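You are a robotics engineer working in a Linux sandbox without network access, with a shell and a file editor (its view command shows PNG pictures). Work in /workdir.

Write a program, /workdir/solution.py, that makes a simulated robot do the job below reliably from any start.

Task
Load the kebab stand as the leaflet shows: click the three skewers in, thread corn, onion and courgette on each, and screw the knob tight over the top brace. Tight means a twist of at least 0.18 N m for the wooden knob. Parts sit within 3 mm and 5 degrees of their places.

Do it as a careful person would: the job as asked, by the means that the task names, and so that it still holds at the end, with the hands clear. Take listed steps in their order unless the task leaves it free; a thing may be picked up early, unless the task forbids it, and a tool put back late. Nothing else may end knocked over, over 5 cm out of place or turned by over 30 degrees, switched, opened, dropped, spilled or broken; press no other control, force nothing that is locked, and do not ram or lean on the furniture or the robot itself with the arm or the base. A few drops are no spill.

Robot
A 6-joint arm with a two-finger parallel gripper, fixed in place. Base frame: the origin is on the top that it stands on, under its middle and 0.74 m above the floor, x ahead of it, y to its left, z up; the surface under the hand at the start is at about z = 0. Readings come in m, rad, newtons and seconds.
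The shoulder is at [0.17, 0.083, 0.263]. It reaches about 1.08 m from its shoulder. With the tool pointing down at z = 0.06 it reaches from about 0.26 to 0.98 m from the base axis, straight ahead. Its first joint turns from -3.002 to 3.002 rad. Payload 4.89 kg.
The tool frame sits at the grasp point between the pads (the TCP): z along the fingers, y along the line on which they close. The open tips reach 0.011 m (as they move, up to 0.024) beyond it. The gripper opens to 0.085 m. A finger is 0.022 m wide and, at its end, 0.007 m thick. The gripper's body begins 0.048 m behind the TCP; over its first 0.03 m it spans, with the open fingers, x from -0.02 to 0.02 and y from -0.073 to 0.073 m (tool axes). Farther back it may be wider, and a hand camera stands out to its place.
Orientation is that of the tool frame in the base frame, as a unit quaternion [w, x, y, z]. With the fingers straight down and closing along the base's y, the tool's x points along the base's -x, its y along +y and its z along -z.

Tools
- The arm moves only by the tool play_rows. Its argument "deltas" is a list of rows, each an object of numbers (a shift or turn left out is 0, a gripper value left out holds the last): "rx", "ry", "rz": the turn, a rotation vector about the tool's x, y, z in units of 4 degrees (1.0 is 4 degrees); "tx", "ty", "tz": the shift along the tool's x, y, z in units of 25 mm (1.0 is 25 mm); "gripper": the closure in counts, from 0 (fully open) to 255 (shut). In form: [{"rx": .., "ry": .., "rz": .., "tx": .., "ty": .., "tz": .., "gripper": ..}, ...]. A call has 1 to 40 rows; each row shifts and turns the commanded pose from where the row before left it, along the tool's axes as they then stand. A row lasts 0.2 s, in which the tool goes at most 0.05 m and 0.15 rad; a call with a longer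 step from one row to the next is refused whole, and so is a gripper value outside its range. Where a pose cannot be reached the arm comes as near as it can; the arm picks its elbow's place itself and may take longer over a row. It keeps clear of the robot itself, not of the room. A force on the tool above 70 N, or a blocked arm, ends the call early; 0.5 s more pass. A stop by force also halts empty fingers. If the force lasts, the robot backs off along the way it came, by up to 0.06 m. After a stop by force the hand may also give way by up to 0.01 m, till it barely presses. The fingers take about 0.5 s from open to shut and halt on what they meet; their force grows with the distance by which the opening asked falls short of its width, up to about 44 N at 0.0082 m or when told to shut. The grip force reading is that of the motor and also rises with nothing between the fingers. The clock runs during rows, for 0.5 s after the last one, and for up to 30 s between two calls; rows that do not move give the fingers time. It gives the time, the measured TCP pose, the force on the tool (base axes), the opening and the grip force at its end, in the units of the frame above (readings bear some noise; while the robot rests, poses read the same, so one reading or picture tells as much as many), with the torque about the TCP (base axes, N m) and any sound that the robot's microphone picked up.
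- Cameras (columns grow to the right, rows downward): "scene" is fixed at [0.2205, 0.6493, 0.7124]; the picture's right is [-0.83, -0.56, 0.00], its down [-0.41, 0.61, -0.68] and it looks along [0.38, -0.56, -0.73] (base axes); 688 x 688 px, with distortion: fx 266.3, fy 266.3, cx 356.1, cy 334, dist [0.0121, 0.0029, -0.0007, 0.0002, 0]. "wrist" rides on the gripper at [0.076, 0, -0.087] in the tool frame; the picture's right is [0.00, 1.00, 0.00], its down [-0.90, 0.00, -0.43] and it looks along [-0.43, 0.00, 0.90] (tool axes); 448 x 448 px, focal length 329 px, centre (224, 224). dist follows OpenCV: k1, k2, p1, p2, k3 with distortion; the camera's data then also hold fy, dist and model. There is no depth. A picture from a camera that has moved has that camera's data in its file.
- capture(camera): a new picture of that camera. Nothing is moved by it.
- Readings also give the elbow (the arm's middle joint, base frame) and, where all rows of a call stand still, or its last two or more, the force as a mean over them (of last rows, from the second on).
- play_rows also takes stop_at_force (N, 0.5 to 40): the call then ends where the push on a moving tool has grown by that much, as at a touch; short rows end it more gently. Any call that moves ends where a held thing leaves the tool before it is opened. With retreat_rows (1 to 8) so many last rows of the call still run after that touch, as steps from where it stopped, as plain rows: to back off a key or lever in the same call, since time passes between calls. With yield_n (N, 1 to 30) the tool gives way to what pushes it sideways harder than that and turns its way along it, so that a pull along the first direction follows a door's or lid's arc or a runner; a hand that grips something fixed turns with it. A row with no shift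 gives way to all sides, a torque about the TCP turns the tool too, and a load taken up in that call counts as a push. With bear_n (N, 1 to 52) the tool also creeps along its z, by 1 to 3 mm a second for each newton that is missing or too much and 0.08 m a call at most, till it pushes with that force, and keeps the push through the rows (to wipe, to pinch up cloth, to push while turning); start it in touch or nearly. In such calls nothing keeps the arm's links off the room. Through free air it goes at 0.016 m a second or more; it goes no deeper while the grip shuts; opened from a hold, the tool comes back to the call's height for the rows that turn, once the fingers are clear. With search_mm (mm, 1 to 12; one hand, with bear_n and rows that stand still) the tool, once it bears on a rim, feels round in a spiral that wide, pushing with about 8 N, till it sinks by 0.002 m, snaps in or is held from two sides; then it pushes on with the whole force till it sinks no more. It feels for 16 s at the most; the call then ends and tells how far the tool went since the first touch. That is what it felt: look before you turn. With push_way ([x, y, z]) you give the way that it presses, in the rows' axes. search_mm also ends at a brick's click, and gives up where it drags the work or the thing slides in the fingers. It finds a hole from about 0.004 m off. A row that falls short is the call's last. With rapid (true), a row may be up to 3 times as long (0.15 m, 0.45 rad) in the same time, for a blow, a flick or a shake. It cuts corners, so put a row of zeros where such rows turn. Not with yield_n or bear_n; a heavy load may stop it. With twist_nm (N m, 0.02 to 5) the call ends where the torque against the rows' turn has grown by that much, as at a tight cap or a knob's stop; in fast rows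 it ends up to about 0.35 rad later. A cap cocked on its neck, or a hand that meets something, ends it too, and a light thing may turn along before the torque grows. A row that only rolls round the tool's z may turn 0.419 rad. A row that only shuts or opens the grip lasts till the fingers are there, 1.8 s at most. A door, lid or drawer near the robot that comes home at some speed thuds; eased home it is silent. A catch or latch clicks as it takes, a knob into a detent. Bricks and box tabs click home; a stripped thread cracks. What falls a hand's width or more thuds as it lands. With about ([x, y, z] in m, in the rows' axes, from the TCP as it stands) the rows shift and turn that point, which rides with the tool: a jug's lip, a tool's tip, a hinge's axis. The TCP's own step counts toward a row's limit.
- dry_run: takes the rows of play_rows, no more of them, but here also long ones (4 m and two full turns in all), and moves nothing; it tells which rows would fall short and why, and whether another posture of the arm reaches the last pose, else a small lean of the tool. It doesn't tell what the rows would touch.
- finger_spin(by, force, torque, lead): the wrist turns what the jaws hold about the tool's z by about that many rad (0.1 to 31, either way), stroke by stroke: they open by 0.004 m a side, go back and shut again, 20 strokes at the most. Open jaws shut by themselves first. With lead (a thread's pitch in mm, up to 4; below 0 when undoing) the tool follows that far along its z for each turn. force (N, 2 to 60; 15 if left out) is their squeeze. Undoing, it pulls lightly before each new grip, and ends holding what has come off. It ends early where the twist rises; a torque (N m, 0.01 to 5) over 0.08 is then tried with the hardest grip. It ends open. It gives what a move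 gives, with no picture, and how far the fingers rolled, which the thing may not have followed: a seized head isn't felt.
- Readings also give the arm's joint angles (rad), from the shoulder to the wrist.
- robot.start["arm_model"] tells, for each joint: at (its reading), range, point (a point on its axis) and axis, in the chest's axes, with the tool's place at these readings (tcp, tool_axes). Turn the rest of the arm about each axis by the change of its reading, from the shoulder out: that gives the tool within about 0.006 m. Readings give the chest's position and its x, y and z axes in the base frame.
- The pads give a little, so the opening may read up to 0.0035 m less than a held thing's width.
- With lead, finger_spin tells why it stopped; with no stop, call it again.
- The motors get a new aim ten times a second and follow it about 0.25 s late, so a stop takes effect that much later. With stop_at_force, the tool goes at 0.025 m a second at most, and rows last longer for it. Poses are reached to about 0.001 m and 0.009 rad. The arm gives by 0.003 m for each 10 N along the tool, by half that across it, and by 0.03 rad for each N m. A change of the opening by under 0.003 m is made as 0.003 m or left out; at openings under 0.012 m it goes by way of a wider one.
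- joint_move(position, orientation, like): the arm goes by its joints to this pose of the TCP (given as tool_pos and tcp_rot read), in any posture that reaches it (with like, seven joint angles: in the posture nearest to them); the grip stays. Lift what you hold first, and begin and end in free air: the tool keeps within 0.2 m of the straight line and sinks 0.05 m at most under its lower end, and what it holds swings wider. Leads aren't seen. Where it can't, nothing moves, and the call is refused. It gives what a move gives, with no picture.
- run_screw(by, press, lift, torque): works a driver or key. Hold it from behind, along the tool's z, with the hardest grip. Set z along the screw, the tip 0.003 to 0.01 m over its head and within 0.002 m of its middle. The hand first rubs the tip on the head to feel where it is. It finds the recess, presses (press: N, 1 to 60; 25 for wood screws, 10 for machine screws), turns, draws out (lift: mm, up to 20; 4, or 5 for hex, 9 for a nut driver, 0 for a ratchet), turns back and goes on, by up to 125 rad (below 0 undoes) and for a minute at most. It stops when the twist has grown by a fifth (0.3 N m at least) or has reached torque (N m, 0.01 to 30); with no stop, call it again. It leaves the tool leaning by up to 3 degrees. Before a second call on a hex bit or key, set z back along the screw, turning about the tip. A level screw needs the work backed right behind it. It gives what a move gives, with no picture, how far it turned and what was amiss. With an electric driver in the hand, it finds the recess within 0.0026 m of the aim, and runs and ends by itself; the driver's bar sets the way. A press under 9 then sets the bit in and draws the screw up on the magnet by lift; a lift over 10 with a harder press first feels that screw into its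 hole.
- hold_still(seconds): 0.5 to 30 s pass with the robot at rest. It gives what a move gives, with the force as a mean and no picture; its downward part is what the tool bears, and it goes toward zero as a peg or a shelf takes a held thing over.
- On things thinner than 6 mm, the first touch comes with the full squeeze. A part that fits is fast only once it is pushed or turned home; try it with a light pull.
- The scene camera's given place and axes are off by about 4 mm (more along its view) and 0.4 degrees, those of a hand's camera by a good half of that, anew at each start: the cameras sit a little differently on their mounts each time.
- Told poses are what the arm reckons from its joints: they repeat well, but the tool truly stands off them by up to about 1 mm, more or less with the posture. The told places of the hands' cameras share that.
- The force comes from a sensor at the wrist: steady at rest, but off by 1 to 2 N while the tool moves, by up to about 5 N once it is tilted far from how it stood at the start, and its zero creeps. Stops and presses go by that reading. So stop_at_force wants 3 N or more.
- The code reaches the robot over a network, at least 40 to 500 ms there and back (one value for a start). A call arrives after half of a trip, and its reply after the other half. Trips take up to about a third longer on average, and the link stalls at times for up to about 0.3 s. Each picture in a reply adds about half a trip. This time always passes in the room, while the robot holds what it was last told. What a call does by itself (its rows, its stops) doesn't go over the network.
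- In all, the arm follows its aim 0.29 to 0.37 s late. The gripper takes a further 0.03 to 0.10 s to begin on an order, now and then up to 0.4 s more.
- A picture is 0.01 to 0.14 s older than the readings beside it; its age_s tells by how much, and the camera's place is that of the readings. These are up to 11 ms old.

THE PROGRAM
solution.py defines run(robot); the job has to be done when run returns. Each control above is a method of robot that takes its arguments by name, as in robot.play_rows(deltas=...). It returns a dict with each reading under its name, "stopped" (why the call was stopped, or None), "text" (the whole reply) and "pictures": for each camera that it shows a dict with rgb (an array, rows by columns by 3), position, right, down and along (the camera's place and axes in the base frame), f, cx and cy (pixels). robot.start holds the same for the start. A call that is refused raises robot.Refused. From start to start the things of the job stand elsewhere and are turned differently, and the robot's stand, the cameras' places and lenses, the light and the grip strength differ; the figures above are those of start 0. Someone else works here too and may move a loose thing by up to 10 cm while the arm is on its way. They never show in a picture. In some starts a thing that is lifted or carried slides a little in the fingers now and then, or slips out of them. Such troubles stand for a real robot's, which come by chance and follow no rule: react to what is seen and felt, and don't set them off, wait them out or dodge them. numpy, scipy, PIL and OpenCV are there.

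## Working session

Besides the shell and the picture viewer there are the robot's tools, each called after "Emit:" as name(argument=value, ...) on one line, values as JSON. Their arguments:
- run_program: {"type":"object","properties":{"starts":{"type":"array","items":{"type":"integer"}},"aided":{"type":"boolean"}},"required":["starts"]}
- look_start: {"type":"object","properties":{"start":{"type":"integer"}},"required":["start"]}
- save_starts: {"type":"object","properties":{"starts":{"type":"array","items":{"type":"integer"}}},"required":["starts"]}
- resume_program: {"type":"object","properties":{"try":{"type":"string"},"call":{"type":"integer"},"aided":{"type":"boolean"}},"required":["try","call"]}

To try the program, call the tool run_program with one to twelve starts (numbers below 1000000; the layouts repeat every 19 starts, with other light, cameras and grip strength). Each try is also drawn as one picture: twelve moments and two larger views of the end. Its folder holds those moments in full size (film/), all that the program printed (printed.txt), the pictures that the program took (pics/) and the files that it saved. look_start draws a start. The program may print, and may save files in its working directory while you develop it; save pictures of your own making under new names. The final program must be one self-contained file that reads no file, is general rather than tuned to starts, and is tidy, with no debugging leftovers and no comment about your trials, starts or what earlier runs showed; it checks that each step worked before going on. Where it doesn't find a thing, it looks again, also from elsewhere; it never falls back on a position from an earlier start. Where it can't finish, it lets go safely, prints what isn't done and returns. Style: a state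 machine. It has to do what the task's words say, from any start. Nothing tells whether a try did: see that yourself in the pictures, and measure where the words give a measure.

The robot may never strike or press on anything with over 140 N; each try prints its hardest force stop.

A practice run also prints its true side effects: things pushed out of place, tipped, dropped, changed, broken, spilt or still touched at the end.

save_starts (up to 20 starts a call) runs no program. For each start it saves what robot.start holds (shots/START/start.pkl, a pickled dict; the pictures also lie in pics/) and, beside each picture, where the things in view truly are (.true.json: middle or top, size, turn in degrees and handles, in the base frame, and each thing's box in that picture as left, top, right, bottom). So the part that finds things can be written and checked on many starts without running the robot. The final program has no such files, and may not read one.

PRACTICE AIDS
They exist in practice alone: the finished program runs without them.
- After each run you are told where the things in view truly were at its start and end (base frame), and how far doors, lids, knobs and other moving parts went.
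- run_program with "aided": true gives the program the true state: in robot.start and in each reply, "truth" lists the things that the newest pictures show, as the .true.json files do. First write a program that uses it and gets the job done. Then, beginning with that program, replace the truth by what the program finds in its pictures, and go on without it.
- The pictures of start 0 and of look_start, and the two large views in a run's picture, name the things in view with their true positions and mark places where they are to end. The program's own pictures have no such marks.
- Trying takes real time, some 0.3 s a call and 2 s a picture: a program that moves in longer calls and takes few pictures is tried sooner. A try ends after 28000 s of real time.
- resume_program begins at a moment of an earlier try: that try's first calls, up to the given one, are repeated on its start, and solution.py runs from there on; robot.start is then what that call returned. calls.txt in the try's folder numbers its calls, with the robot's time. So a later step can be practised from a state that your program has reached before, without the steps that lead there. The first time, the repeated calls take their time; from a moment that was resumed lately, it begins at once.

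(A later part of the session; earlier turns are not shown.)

```bash
cd /workdir && ls && wc -l src/*.py && cat src/a_head.py src/b_geom.py src/c_arm.py
```

```text
dev
pics
runs
shots
solution.py
src
start0
   24 src/a_head.py
   51 src/b_geom.py
  184 src/c_arm.py
  129 src/d_view.py
  156 src/e_fit.py
  211 src/f_kit.py
  159 src/g_room.py
  431 src/h_job.py
 1345 total
"""Load the vegetable kebab stand: skewers, corn, onion, courgette, top brace, knob.

The parts are found with the hand camera, each is looked at again just before it is
gripped, and the stand is measured again just before a part goes on. Lengths are in
metres, angles in radians, forces in newtons.
"""
import copy
import enum
import heapq
import itertools
import re
from dataclasses import dataclass, field, replace

import cv2
import numpy as np
from scipy import ndimage
from scipy.optimize import least_squares
from scipy.spatial import KDTree
from scipy.spatial.transform import Rotation

UP = np.array([0.0, 0.0, 1.0])
TOOL_DOWN = np.diag([-1.0, 1.0, -1.0])
deg = np.radians


# ---------------------------------------------------------------- geometry

def turn(rotvec):
    return Rotation.from_rotvec(np.array(rotvec, float)).as_matrix()


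def rotvec(matrix):
    return Rotation.from_matrix(matrix).as_rotvec()


def norm(v):
    return np.linalg.norm(v, axis=-1)


def unit(v):
    return np.asarray(v, float) / np.linalg.norm(v)


def wrap(angle, period=2 * np.pi):
    return (angle + period / 2) % period - period / 2


def level(angle):
    """Level unit vector(s) with this bearing."""
    return np.stack([np.cos(angle), np.sin(angle), np.zeros_like(angle)], -1)


def bearing(v):
    return np.arctan2(v[1], v[0])


def at_height(p, z):
    return np.array([p[0], p[1], z])


def flat_distance(a, b):
    return norm(np.asarray(a)[..., :2] - np.asarray(b)[..., :2])


def swing(axis):
    """The shortest rotation that takes the vertical to this axis."""
    normal = np.cross(UP, axis)
    return turn(normal / max(norm(normal), 1e-9) * np.arctan2(norm(normal), axis[2]))


def attitude(heading, lean=0.0, axis=UP):
    """Tool axes for fingers that point down `axis`, with the camera looking towards
    `heading`; `lean` swings the finger tips that way, about the closing line."""
    return swing(axis) @ turn([0, 0, heading]) @ turn([0, -lean, 0]) @ TOOL_DOWN


# ---------------------------------------------------------------- the arm

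class Setback(Exception):
    """A step did not work out; the state machine decides what to try next."""


class Kinematics:
    """Closed-form posture of the arm (elbow up), from the robot's own description."""

    def __init__(self, start):
        model = start["arm_model"]
        points, axes = np.array(model["point"]), np.array(model["axis"])
        self.pivot = np.array(start["chest position"]) + points[0]
        side = axes[1]

        def in_plane(v):
            return norm(v - (v @ side) * side)

        self.upper = in_plane(points[3] - points[1])
        self.fore = in_plane(points[4] - points[3])
        self.offset = (points[5] - points[0]) @ side
        self.wrist = (points[6] - points[5]) @ np.cross(side, -axes[6])
        self.hand = (np.array(model["tcp"]) - points[5]) @ axes[6]
        self.bend_range = model["range"][3]
        self.roll_limit = model["range"][6][1]

    def frame(self, p, R):
        """The wrist's centre, the first joint's angle and the last joint's."""
        centre = p - self.hand * R[:, 2]
        out = centre - self.pivot
        pan = bearing(out) - np.arcsin(min(1.0, self.offset / norm(out[:2])))
        back = unit(np.cross(level(pan + np.pi / 2), R[:, 2]))
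        return centre, pan, back, np.arctan2(R[:, 0] @ np.cross(R[:, 2], back), R[:, 0] @ back)

    def links(self, p, R):
        """Points along the wrist and the forearm, or None for a pose out of reach."""
        centre, pan, back, roll = self.frame(p, R)
        knuckle = centre + abs(self.wrist) * back
        end = knuckle - self.offset * level(pan + np.pi / 2)
        span = norm(end - self.pivot)
        bend = np.arccos(np.clip((span ** 2 - self.upper ** 2 - self.fore ** 2)
                                 / (2 * self.upper * self.fore), -1, 1))
        if (not self.bend_range[0] + 0.28 < bend < self.bend_range[1] - 0.03
                or abs(roll) > self.roll_limit - 0.12 or (end - self.pivot) @ level(pan) < 0.06):
            return None
        along = (end - self.pivot) / span
        rise = np.arcsin(self.fore * np.sin(bend) / span)
        elbow = self.pivot + turn(-rise * level(pan + np.pi / 2)) @ along * self.upper
        return np.vstack([np.linspace(centre, knuckle, 3), np.linspace(knuckle, end, 4),
                          np.linspace(end, elbow, 10)])


class Arm:
    """Moves the tool and keeps track of the commanded pose (p, R)."""

    def __init__(self, robot):
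        self.robot = robot
        self.kin = Kinematics(robot.start)
        self.reading = robot.start
        self.sounds = []
        self.p, self.R = self.position, self.axes
        self.adrift = True

    @property
    def position(self):
        return np.array(self.reading["tool_pos"], float)

    @property
    def axes(self):
        return Rotation.from_quat(np.roll(self.reading["tcp_rot"], -1)).as_matrix()

    @property
    def force(self):
        return np.array(self.reading.get("mean force", self.reading["ft_force"]), float)

    @property
    def gap(self):
        return self.reading["finger_gap"]

    def call(self, control, **arguments):
        try:
            self.reading = getattr(self.robot, control)(**arguments)
        except self.robot.Refused as why:
            raise Setback(f"{control} was refused: {why}") from why
        if self.reading.get("heard"):
            self.sounds.append(str(self.reading["heard"]))
        return self.reading["stopped"]

    def heard(self, *words):
        return any(word in sound for sound in self.sounds for word in words)

    def lose_track(self):
        """After a call that steers by itself, the measured pose stands in for the commanded."""
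        self.p, self.R, self.adrift = self.position, self.axes, True

    def settle(self):
        """In free air: make the commanded pose exactly known again."""
        if self.adrift:
            quaternion = np.roll(Rotation.from_matrix(self.R).as_quat(), 1)
            self.call("joint_move", position=self.p.tolist(), orientation=quaternion.tolist(),
                      like=list(self.reading["joint angles"]))
            self.adrift = False

    def rows(self, path):
        rows, p, R = [], self.p, self.R
        for q, S in path:
            step = np.r_[R.T @ (q - p) / 0.025, rotvec(R.T @ S) / deg(4)]
            rows.append(dict(zip(("tx", "ty", "tz", "rx", "ry", "rz"), step.tolist())))
            p, R = q, S
        return rows

    def straight(self, p, R, step, start=None):
        p0, R0 = start or (self.p, self.R)
        spin = rotvec(R0.T @ R)
        n = int(np.ceil(max(norm(p - p0) / step, norm(spin) / 0.14) - 1e-4))
        return [(p0 + (p - p0) * s, R0 @ turn(spin * s)) for s in np.arange(1, n + 1) / n]

    def around(self, p, R, start=None, step=0.04, spin=0.14):
        """A path that circles the first joint and never rolls the wrist through its stop."""
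        def coordinates(p, R):
            centre, pan, _, roll = self.kin.frame(p, R)
            out = centre - self.kin.pivot
            tilt = turn([0, 0, -pan]) @ R @ turn([0, 0, -roll]) @ TOOL_DOWN
            return np.r_[pan, roll, turn([0, 0, -pan]) @ out, rotvec(tilt)]

        def pose(c):
            pan = turn([0, 0, c[0]])
            R = pan @ turn(c[5:]) @ TOOL_DOWN @ turn([0, 0, c[1]])
            return self.kin.pivot + pan @ c[2:5] + self.kin.hand * R[:, 2], R

        first = start or (self.p, self.R)
        a, b = coordinates(*first), coordinates(p, R)
        for n in itertools.count(max(1, int(norm(p - first[0]) / step))):
            path = [pose(a + (b - a) * s) for s in np.arange(1, n + 1) / n]
            if all(norm(v[0] - u[0]) <= step and norm(rotvec(u[1].T @ v[1])) <= spin
                   for u, v in zip([first] + path, path)):
                return path

    def follow(self, path, rest=0, **options):
        """Play a path; returns why it stopped, if it did."""
        while path:
            part, path = path[:38], path[38:]
            origin = self.p
            stopped = self.call("play_rows", deltas=self.rows(part) + [{}] * (0 if path else rest),
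                                **options)
            self.p, self.R = part[-1]
            if not stopped and re.search("out of reach|short by", self.reading["text"]):
                self.lose_track()
                raise Setback("a pose was out of reach")
            if stopped and "as was asked" in stopped and norm(self.p - origin) > 1e-6:
                way = unit(self.p - origin)
                self.p, self.adrift = origin + way * ((self.position - origin) @ way), True
            elif stopped:
                self.lose_track()
            if stopped:
                return stopped
        return None

    def move(self, path, rest=0):
        """Follow a path through free air."""
        stopped = self.follow(path, rest)
        if stopped or norm(self.position - self.p) > 0.006:
            self.lose_track()
            raise Setback(f"a move did not arrive: {stopped or 'it fell short'}")

    def line(self, p, R=None, step=0.04, rest=0):
        self.move(self.straight(p, self.R if R is None else R, step), rest)

    def feel(self, p, force, step=0.005):
        """Go towards p until the push has grown by `force`; true at a touch."""
        return bool(self.follow(self.straight(p, self.R, step), stop_at_force=force))

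    def can_follow(self, path):
        thinned = path[::-int(np.ceil(len(path) / 40))][::-1]
        try:
            return "fall short" not in self.robot.dry_run(deltas=self.rows(thinned))["text"]
        except self.robot.Refused:
            return False

    def jaws(self, opening):
        counts = int(np.clip(round(255 * (1 - opening / 0.085)), 0, 255))
        self.call("play_rows", deltas=[{"gripper": counts}])
```

```bash
cd /workdir && cat src/d_view.py src/e_fit.py
```

```text
# ---------------------------------------------------------------- pictures

CAMERA_AT = np.array([0.076, 0.0, -0.087])     # in the tool frame
TABLE_BLUE = np.array([0.78, 1.0, 1.11])


def tip_reach(gap):
    """How far the finger tips stand beyond the TCP at this opening."""
    return np.sqrt(0.057 ** 2 - (gap / 2 - 0.006) ** 2) - 0.0328


def finger_boxes(gap):
    """Both fingers as (low corner, high corner) boxes in the tool frame."""
    half, tip = gap / 2, tip_reach(gap)
    left = [((-0.011, half, tip - 0.018), (0.011, half + 0.008, tip)),
            ((-0.012, half, tip - 0.040), (0.012, half + 0.018, tip - 0.018)),
            ((-0.020, half, tip - 0.070), (0.020, 0.050 + 0.27 * gap, tip - 0.040))]
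    return left + [((a[0], -b[1], a[2]), (b[0], -a[1], b[2])) for a, b in left]


def corners(box):
    return np.array(list(itertools.product(*zip(*box))))


class View:
    """A picture with its camera, whose stated pose is corrected by `mount` along its own axes
    and by `bias` along the base's."""

    def __init__(self, picture, mount=np.zeros(6), bias=np.zeros(3)):
        self.picture, self.bias = picture, bias
        self.rgb = np.asarray(picture["rgb"], np.float32)
        self.stated = np.array([picture[k] for k in ("right", "down", "along")], float).T
        self.mount(mount)
        self.clear = np.ones(self.rgb.shape[:2], np.float32)
        self.balance()

    def mount(self, correction):
        self.origin = self.picture["position"] - self.bias + self.stated @ correction[:3]
        self.axes = self.stated @ turn(correction[3:])

    def balance(self):
        """Scale the colours so that the blue table looks the same in any light."""
        smooth = cv2.GaussianBlur(self.rgb, (0, 0), 1.5)
        r, g, b = np.moveaxis(smooth, -1, 0)
        bluish = (b > 1.17 * r) & (g > 1.12 * r) & (b > 0.93 * g) & (g > 0.6 * np.median(g))
        table = np.median(smooth[bluish], 0) if bluish.mean() > 0.01 else 110 * TABLE_BLUE
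        self.colour = (self.rgb * TABLE_BLUE / table).astype(np.float32)

    def hide(self, points):
        """Leave out of account what the convex hull of these points covers."""
        depth = (points - self.origin) @ self.axes[:, 2]
        outline = cv2.convexHull(np.round(self.pixels(points[depth > 0.01])).astype(np.int32))
        cv2.fillConvexPoly(self.clear, outline, 0.0)
        cv2.polylines(self.clear, [outline], True, 0.0, 9)

    def pixels(self, points):
        x, y, z = np.moveaxis((points - self.origin) @ self.axes, -1, 0)
        behind = z < 1e-3
        x, y = (np.where(behind, 3.0, np.clip(v / np.maximum(z, 1e-3), -3, 3)) for v in (x, y))
        k1, k2, p1, p2, k3 = self.picture.get("dist", np.zeros(5))
        s = np.minimum(x * x + y * y, 4.0)
        radial = 1 + s * (k1 + s * (k2 + s * k3))
        u = x * radial + 2 * p1 * x * y + p2 * (s + 2 * x * x)
        v = y * radial + p1 * (s + 2 * y * y) + 2 * p2 * x * y
        f = self.picture["f"]
        return np.stack([self.picture["cx"] - 0.5 + f * u,
                         self.picture["cy"] - 0.5 + self.picture.get("fy", f) * v], -1)

    def sample(self, points):
        """Colours at a 2-D array of points in space, and whether each is in plain sight."""
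        uv = self.pixels(points).astype(np.float32)
        colour = cv2.remap(self.colour, uv, None, cv2.INTER_CUBIC, borderMode=cv2.BORDER_REPLICATE)
        return np.maximum(colour, 0.01), cv2.remap(self.clear, uv, None, cv2.INTER_LINEAR) > 0.99

    def covers(self, points):
        """Which of a 2-D array of points the picture shows well: not steeply, not at its edge."""
        inside = ndimage.binary_erosion(self.clear, iterations=14).astype(np.float32)
        shown = cv2.remap(inside, self.pixels(points).astype(np.float32), None, cv2.INTER_NEAREST)
        return (shown > 0) & (self.slant(points) < deg(42))

    def slide(self, points, anchor, normal=UP):
        """Move points along their lines of sight onto a plane."""
        rays = points - self.origin
        return self.origin + rays * (((anchor - self.origin) @ normal) / (rays @ normal))[..., None]

    def slant(self, points):
        """How far from the vertical the lines of sight to these points are."""
        return np.arctan2(flat_distance(points, self.origin), self.origin[2] - points[..., 2])

    def footprint(self, z):
        """A point in the middle of what the picture shows at this height."""
        return self.slide(self.origin + self.axes @ [0, -0.1, 1], z * UP)


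class Chart:
    """A square, level grid of points, for pictures redrawn as if seen from straight above."""

    def __init__(self, centre, half, cell):
        self.cell = cell
        ticks = np.arange(-round(half / cell), round(half / cell) + 1) * cell
        x, y = np.meshgrid(ticks, ticks, indexing="ij")
        self.points = np.asarray(centre, float) + np.stack([x, y, 0 * x], -1)

    def ring_mean(self, image, inner, outer):
        n = int(np.ceil(outer / self.cell))
        r = np.hypot(*np.mgrid[-n:n + 1, -n:n + 1]) * self.cell
        kernel = np.clip(np.minimum(outer - r, r - inner if inner else 1) / self.cell + 0.5, 0, 1)
        return cv2.filter2D(image.astype(np.float32), -1, kernel / kernel.sum())

    def peaks(self, score, floor, spacing, most=12):
        top = score == ndimage.maximum_filter(score, size=2 * int(spacing / self.cell) + 1)
        found = np.argwhere(top & (score > floor))
        return [self.points[i, j] for i, j in sorted(found, key=lambda ij: -score[tuple(ij)])[:most]]


def rings(centre, radii, count=48, axis=UP):
    """Points on concentric circles: an array of radii by bearings by 3."""
    spokes = level(np.arange(count) * 2 * np.pi / count) @ swing(axis).T
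    return centre + np.asarray(radii)[:, None, None] * spokes


def light(colour):
    return colour.mean(-1)


def blueness(colour):
    return (colour[..., 2] - colour[..., 0]) / (colour[..., 2] + colour[..., 0])


# ---------------------------------------------------------------- measuring round edges

@dataclass
class Pose:
    """Where a thing is; its z axis is the axis of the round part."""
    origin: np.ndarray
    axes: np.ndarray = field(default_factory=lambda: np.eye(3))

    @property
    def axis(self):
        return self.axes[:, 2]

    @property
    def yaw(self):
        return bearing(self.axes[:, 0])

    @property
    def tilt(self):
        return np.arccos(np.clip(self.axis[2], -1, 1))

    def point(self, local):
        return self.origin + np.asarray(local, float) @ self.axes.T

    def changed(self, by):
        """Shifted and turned along its own axes."""
        return Pose(self.point(by[:3]), self.axes @ turn(by[3:]))

    def seen_from(self, p, R):
        return Pose(R.T @ (self.origin - p), R.T @ self.axes)

    def carried_by(self, p, R):
        return Pose(p + R @ self.origin, R @ self.axes)


def green(colour):
    return colour[..., 1]


def blue(colour):
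    return colour[..., 2]


def darkness(colour):
    return -light(colour)


def not_blue(colour):
    return -2 * blueness(colour)


@dataclass
class Circle:
    """A round edge of a thing, across which `signal` falls on the way out."""
    centre: tuple
    radius: float
    signal: object = green
    oval: float = 0.0        # how far it may be out of round
    depth: float = 0.0       # for an outline: the height of the cylinder below it
    band: float = 0.002      # how wide the surfaces on its two sides are


@dataclass
class Fit:
    pose: Pose
    support: np.ndarray      # for each circle, the share of its edge that was found in place
    error: float
    radii: np.ndarray
    mount: np.ndarray


SPOKES = 64


def edge_points(view, pose, circle, reach):
    """Lines of sight to a circle's edge (camera frame), searched within `reach` of its guess."""
    step = 0.0002
    centre = pose.point(np.array(circle.centre) - circle.depth / 2 * UP)
    pixel = norm(centre - view.origin) / view.picture["f"]
    span = int(max(circle.band, 1.5 * pixel) / step)
    n = int(reach / step) + span
    points = rings(centre, circle.radius + np.arange(-n, n + 1) * step, SPOKES, pose.axis)
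    ends = view.slide(centre + circle.depth / 2 * pose.axis, centre, pose.axis) - centre
    points += np.sign((points[-1] - centre) @ ends)[:, None] * ends
    colour, clear = view.sample(points)
    signal = circle.signal(colour)
    broad = ndimage.correlate1d(signal, np.r_[np.ones(span), 0, -np.ones(span)] / span, axis=0)
    sharp = -ndimage.gaussian_filter1d(signal, 0.6 * pixel / step, axis=0, order=1)
    coarse = span + np.argmax(broad[span:-span], 0)
    near = abs(np.arange(len(signal))[:, None] - coarse) <= max(0.0008, pixel) / step
    best = np.clip(np.argmax(np.where(near, sharp, -9), 0), 1, len(signal) - 2)
    spoke = np.arange(SPOKES)
    a, b, c = (sharp[best + k, spoke] for k in (-1, 0, 1))
    good = ((b >= a) & (b >= c) & (broad[coarse, spoke] > 0.1)
            & ndimage.minimum_filter1d(clear, 2 * span, axis=0)[best, spoke])
    between = (a - c) / np.minimum(2 * (a - 2 * b + c), -1e-9)
    found = points[best, spoke] + between[:, None] * (points[1] - points[0])
    return (found[good] - view.origin) @ view.axes, clear[n].sum()


def edge_offsets(view, pose, circle, rays, shape):
    """How far outside a circle these lines of sight pass."""
    points = view.origin + rays @ view.axes.T

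    def in_plane(drop):
        centre = pose.point(np.array(circle.centre) - drop * UP)
        return ((view.slide(points, centre, pose.axis) - centre) @ pose.axes)[:, :2]

    out = in_plane(0.0)
    if circle.depth:
        down = in_plane(circle.depth) - out
        out = out + down * np.clip(-(out * down).sum(1) / (down * down).sum(1), 0, 1)[:, None]
    twice = 2 * np.arctan2(out[:, 1], out[:, 0])
    return norm(out) - circle.radius - shape @ [np.ones_like(twice), np.cos(twice), np.sin(twice)]


def fit_circles(views, pose, circles, give, reaches=(0.003, 0.0015), mount=None):
    """Fit a thing's pose to its round edges. `give` tells how far each of the six coordinates
    may be off (0: it is known). With `mount`, the camera's mounting is fitted as well."""
    pairs = list(itertools.product(views, enumerate(circles)))
    scale = np.r_[give, np.repeat([0.003, deg(0.3)], 3) * (mount is not None),
                  np.ravel([(0.0006, c.oval, c.oval) for c in circles])]
    free = scale > 0
    values = np.zeros(len(scale))
    if mount is not None:
        values[6:12] = mount
        for view in views:
            view.mount(mount)

    def offsets(x):
        values[free] = x * scale[free]
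        if mount is not None:
            for view in views:
                view.mount(values[6:12])
        shapes, moved = values[12:].reshape(-1, 3), pose.changed(values[:6])
        return [edge_offsets(view, moved, circle, points, shapes[k])
                for (view, (k, circle)), (points, _) in zip(pairs, edges)]

    def cost(x, tolerance):
        off = np.concatenate(offsets(x)) / tolerance
        return np.r_[np.sign(off) * np.sqrt(np.log1p(off ** 2)), stiffness * x]

    stiffness = np.r_[np.ones(6), np.full(6, 5.0), np.ones(3 * len(circles))][free]
    for reach in reaches:
        now = pose.changed(values[:6])
        edges = [edge_points(view, now, circle, reach) for view, (_, circle) in pairs]
        rest = offsets(least_squares(cost, values[free] / scale[free], args=(reach / 5,),
                                     xtol=1e-5, ftol=1e-5, x_scale="jac").x)
    hits, seen = np.zeros((2, len(circles)))
    for (_, (k, circle)), (_, visible), off in zip(pairs, edges, rest):
        hits[k] += (abs(off) < 0.0008 + circle.oval / 2).sum()
        seen[k] += max(visible, SPOKES / 2)
    rest = np.concatenate(rest)
    return Fit(pose.changed(values[:6]), hits / seen, np.median(abs(rest)) if len(rest) else 1.0,
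               values[12::3] + [c.radius for c in circles], values[6:12].copy())
```

```bash
cd /workdir && cat src/f_kit.py
```

```text
# ---------------------------------------------------------------- the kit

PITCH_RADIUS = 0.0535       # of the sockets round the post, and of the brace's eyes
PLACES = PITCH_RADIUS * level(np.arange(3) * 2 * np.pi / 3)
TRAY_RADIUS, SOCKET_TOP, POST_TOP = 0.0888, 0.0237, 0.156
ROD, PEG = 0.114, 0.023     # a skewer's length above and below the top of its collar
BOARD_TOP = 0.008


@dataclass(eq=False)
class Kind:
    """A kind of part. Its origin is the middle of its top face (a skewer's: of its collar)."""
    name: str
    count: int
    top: float          # height of that face where the part waits
    seat: float         # and on the stand
    width: float        # between the pads
    grip: float         # where the TCP holds it, above that face
    circles: list
    body: list          # upright cylinders: (centre of the top, radius, height)

    @property
    def depth(self):
        return self.body[0][2]


def slice_kind(name, height, seat, width, grip, face, signal=green):
    return Kind(name, 3, height, seat, width, grip, [Circle((0, 0, 0), face, signal, face / 33)],
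                [((0, 0, 0), width / 2 + 0.001, height)])


SKEWER = Kind("skewer", 3, 0.032, 0.034, 0.005, 0.072, [Circle((0, 0, 0), 0.0129, blue)],
              [((0, 0, 0), 0.0125, PEG), (ROD * UP, 0.0025, ROD)])
CORN = slice_kind("corn wheel", 0.030, 0.064, 0.044, 0.004, 0.0135, blue)    # by its pale core
ONION = slice_kind("onion slice", 0.024, 0.088, 0.043, 0.008, 0.0202)
COURGETTE = slice_kind("courgette slice", 0.027, 0.115, 0.041, 0.005, 0.0200)
BRACE = Kind("top brace", 1, 0.018, 0.148, 0.032, 0.012,
             [Circle((0, 0, 0), 0.0157)] + [Circle(eye - 0.014 * UP, 0.0098) for eye in PLACES],
             [((0, 0, 0), 0.016, 0.018)]
             + [(eye * out - 0.014 * UP, 0.009, 0.004) for eye in PLACES for out in (0.6, 1)])
KNOB = Kind("knob", 1, 0.031, 0.179, 0.032, 0.002,
            [Circle((0, 0, -0.003), 0.0152, not_blue, depth=0.016)], [((0, 0, 0), 0.016, 0.031)])
SLICES = (CORN, ONION, COURGETTE)
LEAFLET_ORDER = (SKEWER, *SLICES, BRACE, KNOB)


def surface(pose, body):
    """Points on the walls of a thing's cylinders."""
    return pose.point(np.vstack([
        rings(np.array(top) - drop * UP, [radius], max(6, int(radius * 900)))[0]
        for top, radius, height in body for drop in np.linspace(0, height, 2 + int(height / 0.01))]))


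@dataclass(eq=False)
class Part:
    kind: Kind
    pose: Pose

    def surface(self):
        return surface(self.pose, self.kind.body)


class Stand:
    """The stand's pose, and the parts that have been seen to sit on it."""

    def __init__(self, pose):
        self.pose = pose
        self.loads = []     # (kind, place) in the order of loading; the post is place None

    def seat(self, kind, place):
        offset = 0 if place is None else PLACES[place]
        return Pose(self.pose.point(offset + kind.seat * UP), self.pose.axes)

    def uppermost(self, place):
        return next((kind for kind, at in reversed(self.loads) if at == place), None)

    def circles(self):
        """The tray's rim and whatever is uppermost at each socket."""
        circles = [Circle((0, 0, 0.016), TRAY_RADIUS, not_blue)]
        for place, offset in enumerate(PLACES):
            kind = self.uppermost(place)
            circles.append(replace(kind.circles[0], centre=offset + kind.seat * UP) if kind
                           else Circle(offset + SOCKET_TOP * UP, 0.0103))
        return circles

    def surface(self):
        body = [(0.02 * UP, TRAY_RADIUS, 0.02), (POST_TOP * UP, 0.006, POST_TOP)]
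        return np.vstack([surface(self.pose, body)]
                         + [surface(self.seat(*load), load[0].body) for load in self.loads])


# ---------------------------------------------------------------- finding things

def is_table(colour):
    return blueness(colour) > 0.08


def which_slice(view, pose):
    """Corn is yellow round a pale core; an onion's skin is purple, a courgette's green."""
    colour = view.sample(rings(pose.origin, [0.008, 0.016, 0.020], axis=pose.axis))[0]
    core, outer, skin = np.median(colour / colour[..., 1:2], 1)
    if skin[0] + skin[2] > 1.96:
        return ONION
    return CORN if core[2] - outer[2] > 0.04 else COURGETTE


def spoke_bearing(view, centre):
    """The bearing of one of the brace's three bright arms."""
    bright = light(view.sample(rings(centre, np.linspace(0.03, 0.06, 8), 120))[0]).mean(0)
    return -np.angle(np.fft.fft(bright)[3]) / 3


def candidates(view, chart):
    """Spots in a picture that look like loose parts: (kind, point); any slice counts as onion."""
    colour, clear = view.sample(chart.points)
    red, grn, blu = np.moveaxis(colour, -1, 0)
    bright, table, mean = light(colour), is_table(colour), chart.ring_mean
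    wood = (red > 1.04 * grn) & (blu < 0.88 * grn)
    brown = (red > grn) & (red > 1.12 * blu) & (bright < 1.3)
    core, face = mean(bright, 0.006, 0.0115), mean(bright, 0.012, 0.017)
    hole = (core - mean(bright, 0, 0.003)) * (core > 1.15)
    collar = mean(blu, 0.004, 0.011)
    scores = (
        (BRACE, hole * (mean(table, 0.018, 0.040) > 0.5) * (mean(bright, 0.017, 0.02) < 0.85 * core), 0.2),
        (ONION, hole * (mean(bright > 1.1, 0.006, 0.017) > 0.85) * (face - mean(bright, 0.024, 0.029) > 0.15), 0.2),
        (SKEWER, (collar - mean(blu, 0.014, 0.019)) * (collar > 1.15)
         * (mean(wood, 0.015, 0.022) > 0.6), 0.3),
        (KNOB, mean(brown, 0, 0.021) * (mean(brown, 0, 0.011) > 0.8)
         * (mean(table, 0.024, 0.032) > 0.55), 0.4))
    in_sight = (mean(clear, 0, 0.022) > 0.92) & (view.slant(chart.points) < deg(48))
    return [(kind, point) for kind, score, floor in scores
            for point in chart.peaks(score * in_sight, floor, 0.016)]


def fit_part(views, kind, pose, rise=0.0, tilt=0.0, reaches=(0.0035, 0.0012)):
    """Fit a part's pose to the pictures; None if they do not show such a part there."""
    fit = fit_circles(views, pose, kind.circles,
                      [0.003, 0.003, rise, tilt, tilt, 0.05 * (kind is BRACE)], reaches)
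    sound = fit.support.mean() > 0.6 and abs(fit.radii[0] - kind.circles[0].radius) < 0.0016
    return fit.pose if sound else None


def find_parts(view, chart):
    """The loose parts that one picture shows within a chart."""
    parts = []
    for kind, point in candidates(view, chart):
        if any(flat_distance(view.slide(point, part.pose.origin), part.pose.origin) < 0.02
               for part in parts):
            continue
        if kind in SLICES:
            rim = fit_circles([view], Pose(point), [Circle((0, 0, 0), 0.021, oval=0.0008)],
                              [0.003, 0.003, 0, 0.1, 0.1, 0], (0.0035,))
            if rim.support[0] < 0.55:
                continue
            kind = which_slice(view, rim.pose)
            guess = Pose(view.slide(rim.pose.origin, (kind.top + BOARD_TOP / 2) * UP), rim.pose.axes)
        else:
            middle = view.slide(point, (0.017 if kind is KNOB else kind.top) * UP)
            yaw = spoke_bearing(view, at_height(middle, 0.004)) if kind is BRACE else 0.0
            guess = Pose(at_height(middle, kind.top), turn(yaw * UP))
        pose = fit_part([view], kind, guess, tilt=0.1 * (kind in SLICES))
        if pose:
            parts.append(Part(kind, pose))
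    return parts


def measure_part(views, sightings, kind):
    """A part's pose from several pictures, given where each of them alone shows it."""
    sight = [unit(pose.origin - view.origin) for view, pose in zip(views, sightings)]
    across = [np.eye(3) - np.outer(way, way) for way in sight]
    centre = np.linalg.solve(sum(across), sum(a @ pose.origin for a, pose in zip(across, sightings)))
    guess = Pose(centre, turn(sightings[-1].yaw * UP))
    pose = fit_part(views, kind, guess, 0.005, 0.2 * (kind in SLICES), (0.003, 0.0015, 0.001))
    if pose and pose.tilt < deg(5):
        floor = min((0, BOARD_TOP), key=lambda z: abs(z + kind.top - pose.origin[2]))
        lying = abs(floor + kind.top - pose.origin[2]) < 0.003
        flat = Pose(views[-1].slide(pose.origin, (floor + kind.top) * UP) if lying else pose.origin,
                    turn(pose.yaw * UP))
        pose = fit_part(views[-1:], kind, flat, reaches=(0.0015,))
    return pose


def fit_stand(view, stand, guess):
    fit = fit_circles([view], guess, stand.circles(), [0.005, 0.005, 0, 0, 0, 0.1],
                      (0.005, 0.003, 0.0012))
    return fit.pose if fit.support[0] > 0.25 and np.sort(fit.support[1:])[1] > 0.5 else None


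def find_stand(view, stand, centre, half):
    """Search a picture for the dark tray, and turn the stand till its three tops match."""
    chart = Chart(at_height(centre, 0.016), half, 0.002)
    colour, clear = view.sample(chart.points)
    dark = (light(colour) < 0.8) & ~is_table(colour) & clear

    def share(mask, inner, outer):
        return chart.ring_mean(mask & clear, inner, outer) / (chart.ring_mean(clear, inner, outer) + 0.1)

    score = share(dark, 0.066, 0.088) * share(~dark, 0.089, 0.10)
    for point in chart.peaks(score, 0.3, 0.05, 3):
        def brightness(pose):
            return sum(light(view.sample(rings(pose.point(c.centre), [0.75 * c.radius], 16))[0]).mean()
                       - light(view.sample(rings(pose.point(c.centre), [c.radius + 0.004], 16))[0]).mean()
                       for c in stand.circles()[1:])

        rim = fit_circles([view], Pose(at_height(point, 0)), stand.circles()[:1],
                          [0.01, 0.01, 0, 0, 0, 0], (0.008, 0.003)).pose
        turns = [Pose(rim.origin, turn((stand.pose.yaw + yaw) * UP)) for yaw in deg(np.arange(-57, 61, 3))]
        pose = fit_stand(view, stand, max(turns, key=brightness))
        if pose:
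            return pose
    return None
```

```bash
cd /workdir && cat src/g_room.py
```

```text
# ---------------------------------------------------------------- keeping clear

class Room:
    """Whatever else stands on the table, taken as the space no picture has seen through."""

    HEIGHTS = np.arange(0.015, 0.29, 0.01)

    def __init__(self, scene, pivot):
        self.chart = Chart(at_height(pivot, 0), 1.1, 0.01)
        self.ground = self.chart.points
        colour, clear = scene.sample(self.ground)
        blue_cells = ndimage.binary_opening(is_table(colour) & clear, iterations=3)
        table = np.zeros(blue_cells.shape, np.uint8)
        if blue_cells.sum() > 1000:
            cv2.fillConvexPoly(table, cv2.convexHull(np.argwhere(blue_cells.T).astype(np.int32)), 1)
        else:
            table[:] = 1
        self.table = table > 0
        self.seen = np.zeros_like(self.table)
        self.bare = np.zeros_like(self.table)      # where the table top itself has been seen
        self.solid = np.array([ndimage.binary_dilation(self.table, iterations=12)] * len(self.HEIGHTS))
        self.exempt(pivot, 0.2)

    def exempt(self, centre, radius):
        """Leave out a spot that is accounted for in another way."""
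        self.solid[:, flat_distance(self.ground, centre) < radius] = False

    def carve(self, view):
        """Clear the space through which the picture shows the table, wood or floor."""
        colour = cv2.GaussianBlur(view.colour, (0, 0), 1.0) + 0.01
        plain = is_table(colour) | (colour[..., 2] < 0.8 * np.minimum(colour[..., 0], colour[..., 1]))
        plain = cv2.morphologyEx(np.uint8(plain), cv2.MORPH_CLOSE, np.ones((4, 4)))
        plain = cv2.morphologyEx(plain, cv2.MORPH_OPEN, np.ones((17, 17)))
        plain = np.pad(cv2.erode(plain, np.ones((7, 7))) * view.clear > 0, 1)
        k, i, j = np.nonzero(self.solid)
        u, v = (view.pixels(self.ground[i, j] + self.HEIGHTS[k, None] * UP) + 1.5).astype(int).T
        self.solid[k, i, j] = ~plain[v.clip(0, len(plain) - 1), u.clip(0, len(plain[0]) - 1)]
        covered = view.covers(self.ground)
        self.seen |= covered
        self.bare |= covered & is_table(view.sample(self.ground)[0])

    def surface(self):
        """Points on the outside of what may be solid and stands on the table."""
        standing = np.logical_and.accumulate(self.solid & self.seen)
        blobs, _ = ndimage.label(ndimage.binary_opening(standing[0], iterations=2))
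        large = (np.bincount(blobs.ravel())[blobs] > 400) & (blobs > 0)
        standing[self.HEIGHTS > 0.04] &= large      # only a leaflet is both large and tall
        k, i, j = np.nonzero(standing & ~ndimage.binary_erosion(standing))
        return self.ground[i, j] + self.HEIGHTS[k, None] * UP


HAND_BOXES = [((-0.020, -0.045, -0.078), (0.020, 0.045, -0.048)),
              ((-0.045, -0.045, -0.290), (0.045, 0.045, -0.078)),
              ((0.030, -0.045, -0.125), (0.100, 0.045, -0.070))]
LINK_RADIUS = 0.05
LEANS = deg([0, -6, 6, -12, 12, -18, 18, -24, 24, -30, 30])
HEADINGS = deg(np.arange(0, 360, 10))


class Pilot:
    """Chooses poses and paths that are in reach and clear of a cloud of obstacle points."""

    def __init__(self, arm, obstacles, load=None):
        self.arm, self.obstacles, self.load = arm, obstacles, load

    def crowding(self, p, R, gap, margin, load=None):
        """Zero where hand, wrist and load have `margin` all round; 4 for each that touches."""
        links = self.arm.kin.links(p, R)
        if links is None:
            return np.inf
        points = self.obstacles[self.obstacles[:, 2] > p[2] - 0.16]
        local = (points - p) @ R
        local = local[(abs(local[:, :2]) < 0.11 + margin).all(1) & (local[:, 2] < 0.13)]
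        gaps = []
        for low, high in finger_boxes(gap) + HAND_BOXES:
            beyond = np.maximum(low - local, local - high)
            beyond = beyond[(beyond < margin).all(1)]
            gaps.append((norm(np.maximum(beyond, 0)) + np.minimum(beyond.max(1), 0)).min(initial=1))
        for top, radius, height in load.kind.body if load else ():
            near = (local - load.pose.point(top)) @ load.pose.axes
            gaps.append(np.maximum(norm(near[:, :2]) - radius,
                                   abs(near[:, 2] + height / 2) - height / 2).min(initial=1))
        tall = points[points[:, 2] > links[:, 2].min() - LINK_RADIUS - margin]
        gaps.append(norm(tall[:, None] - links).min(initial=1) - LINK_RADIUS)
        return (np.maximum(2 - 2 * np.array(gaps) / margin, 0) ** 2).sum()

    def over(self, p, R, z):
        """The point at height z above p, drawn inwards as far as the arm's reach demands."""
        inward = unit(at_height(self.arm.kin.pivot - p, 0))
        spots = (at_height(p, z) + shift * inward for shift in np.arange(0, 0.2, 0.005))
        return next((q for q in spots if self.arm.kin.links(q, R) is not None), at_height(p, z))

    def route(self, p, R, then=()):
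        """A path to a pose, crossing as low as is safe; None if the arm cannot follow it
        or the poses that are to come after it."""
        arm, options = self.arm, []
        lowest = max(arm.p[2], p[2])
        for z in [lowest] + [z for z in np.arange(0.16, 0.45, 0.04) if z > lowest + 0.015]:
            a, b = self.over(arm.p, arm.R, z), self.over(p, R, z)
            across = arm.around(b, R, (a, arm.R))
            path = arm.straight(a, arm.R, 0.04) + across + arm.straight(p, R, 0.04, (b, R))
            short = norm(b - a) < 0.02 and norm(rotvec(arm.R.T @ R)) < 0.1
            crowding = (max(self.crowding(*pose, arm.gap, 0.008 if short else 0.025, self.load)
                            for pose in across)
                        + max(self.crowding(*pose, arm.gap, 0.008, self.load) for pose in path))
            options.append((round(crowding, 1), z, path))
            if crowding < 0.5 and arm.can_follow(path + list(then)):
                return path
            if sum(option[0] < 0.5 for option in options) > 1:
                return None
        crowding, _, path = min(options, key=lambda option: option[:2])
        return path if 0.5 <= crowding < 4 and arm.can_follow(path + list(then)) else None

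    def reach(self, options, rise):
        """Move to `rise` above the first of the ranked options that the arm can go down to."""
        refused = []
        for _, p, R in options:
            if sum(norm(R[:, 2] - way) < 0.07 for way in refused) < 2:
                path = self.route(p + rise, R, then=[(p - 0.004 * UP, R)])
                if path:
                    self.arm.move(path, rest=1)
                    return p, R
                refused.append(R[:, 2])
            if len(refused) > 40:
                break
        raise Setback("the place is out of reach")

    def go(self, poses):
        """Move to the first of these poses that is clear and can be reached."""
        clear = (pose for pose in poses if self.crowding(*pose, self.arm.gap, 0.025, self.load) < 0.5)
        for pose in itertools.islice(clear, 15):
            path = self.route(*pose)
            if path:
                return self.arm.move(path, rest=1)
        raise Setback("no way to the place to look from")

    def rank(self, options, gap, rise):
        """Sort (cost, p, R) options by their cost and by the crowding on the way down to them."""
        def total(cost, p, R):
            return cost + max(self.crowding(p + share * rise, R, gap, 0.014) for share in (0, 0.5, 1))

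        heap = [(cost, n, False, p, R) for n, (cost, p, R) in enumerate(options)]
        heapq.heapify(heap)
        while heap:
            cost, n, final, p, R = heapq.heappop(heap)
            if not final:
                heapq.heappush(heap, (total(cost, p, R), n, True, p, R))
            elif cost < np.inf:
                yield cost, p, R


def viewpoints(target, heading, height, ahead=deg(10), side=0.0):
    """Tool poses, best first, from which the hand camera sees a point, `ahead` of its tool axis."""
    for swerve, lift, lean in itertools.product(deg([0, 40, -40, 90, -90, 140, -140]),
                                                (0, 0.05, 0.1, 0.15), LEANS):
        R = attitude(heading + swerve, lean)
        sight = R @ [-np.sin(ahead), 0, np.cos(ahead)]
        camera = target + sight * (height + lift - CAMERA_AT[2] - target[2]) / sight[2]
        yield camera - R @ CAMERA_AT + side * R[:, 1], R
```

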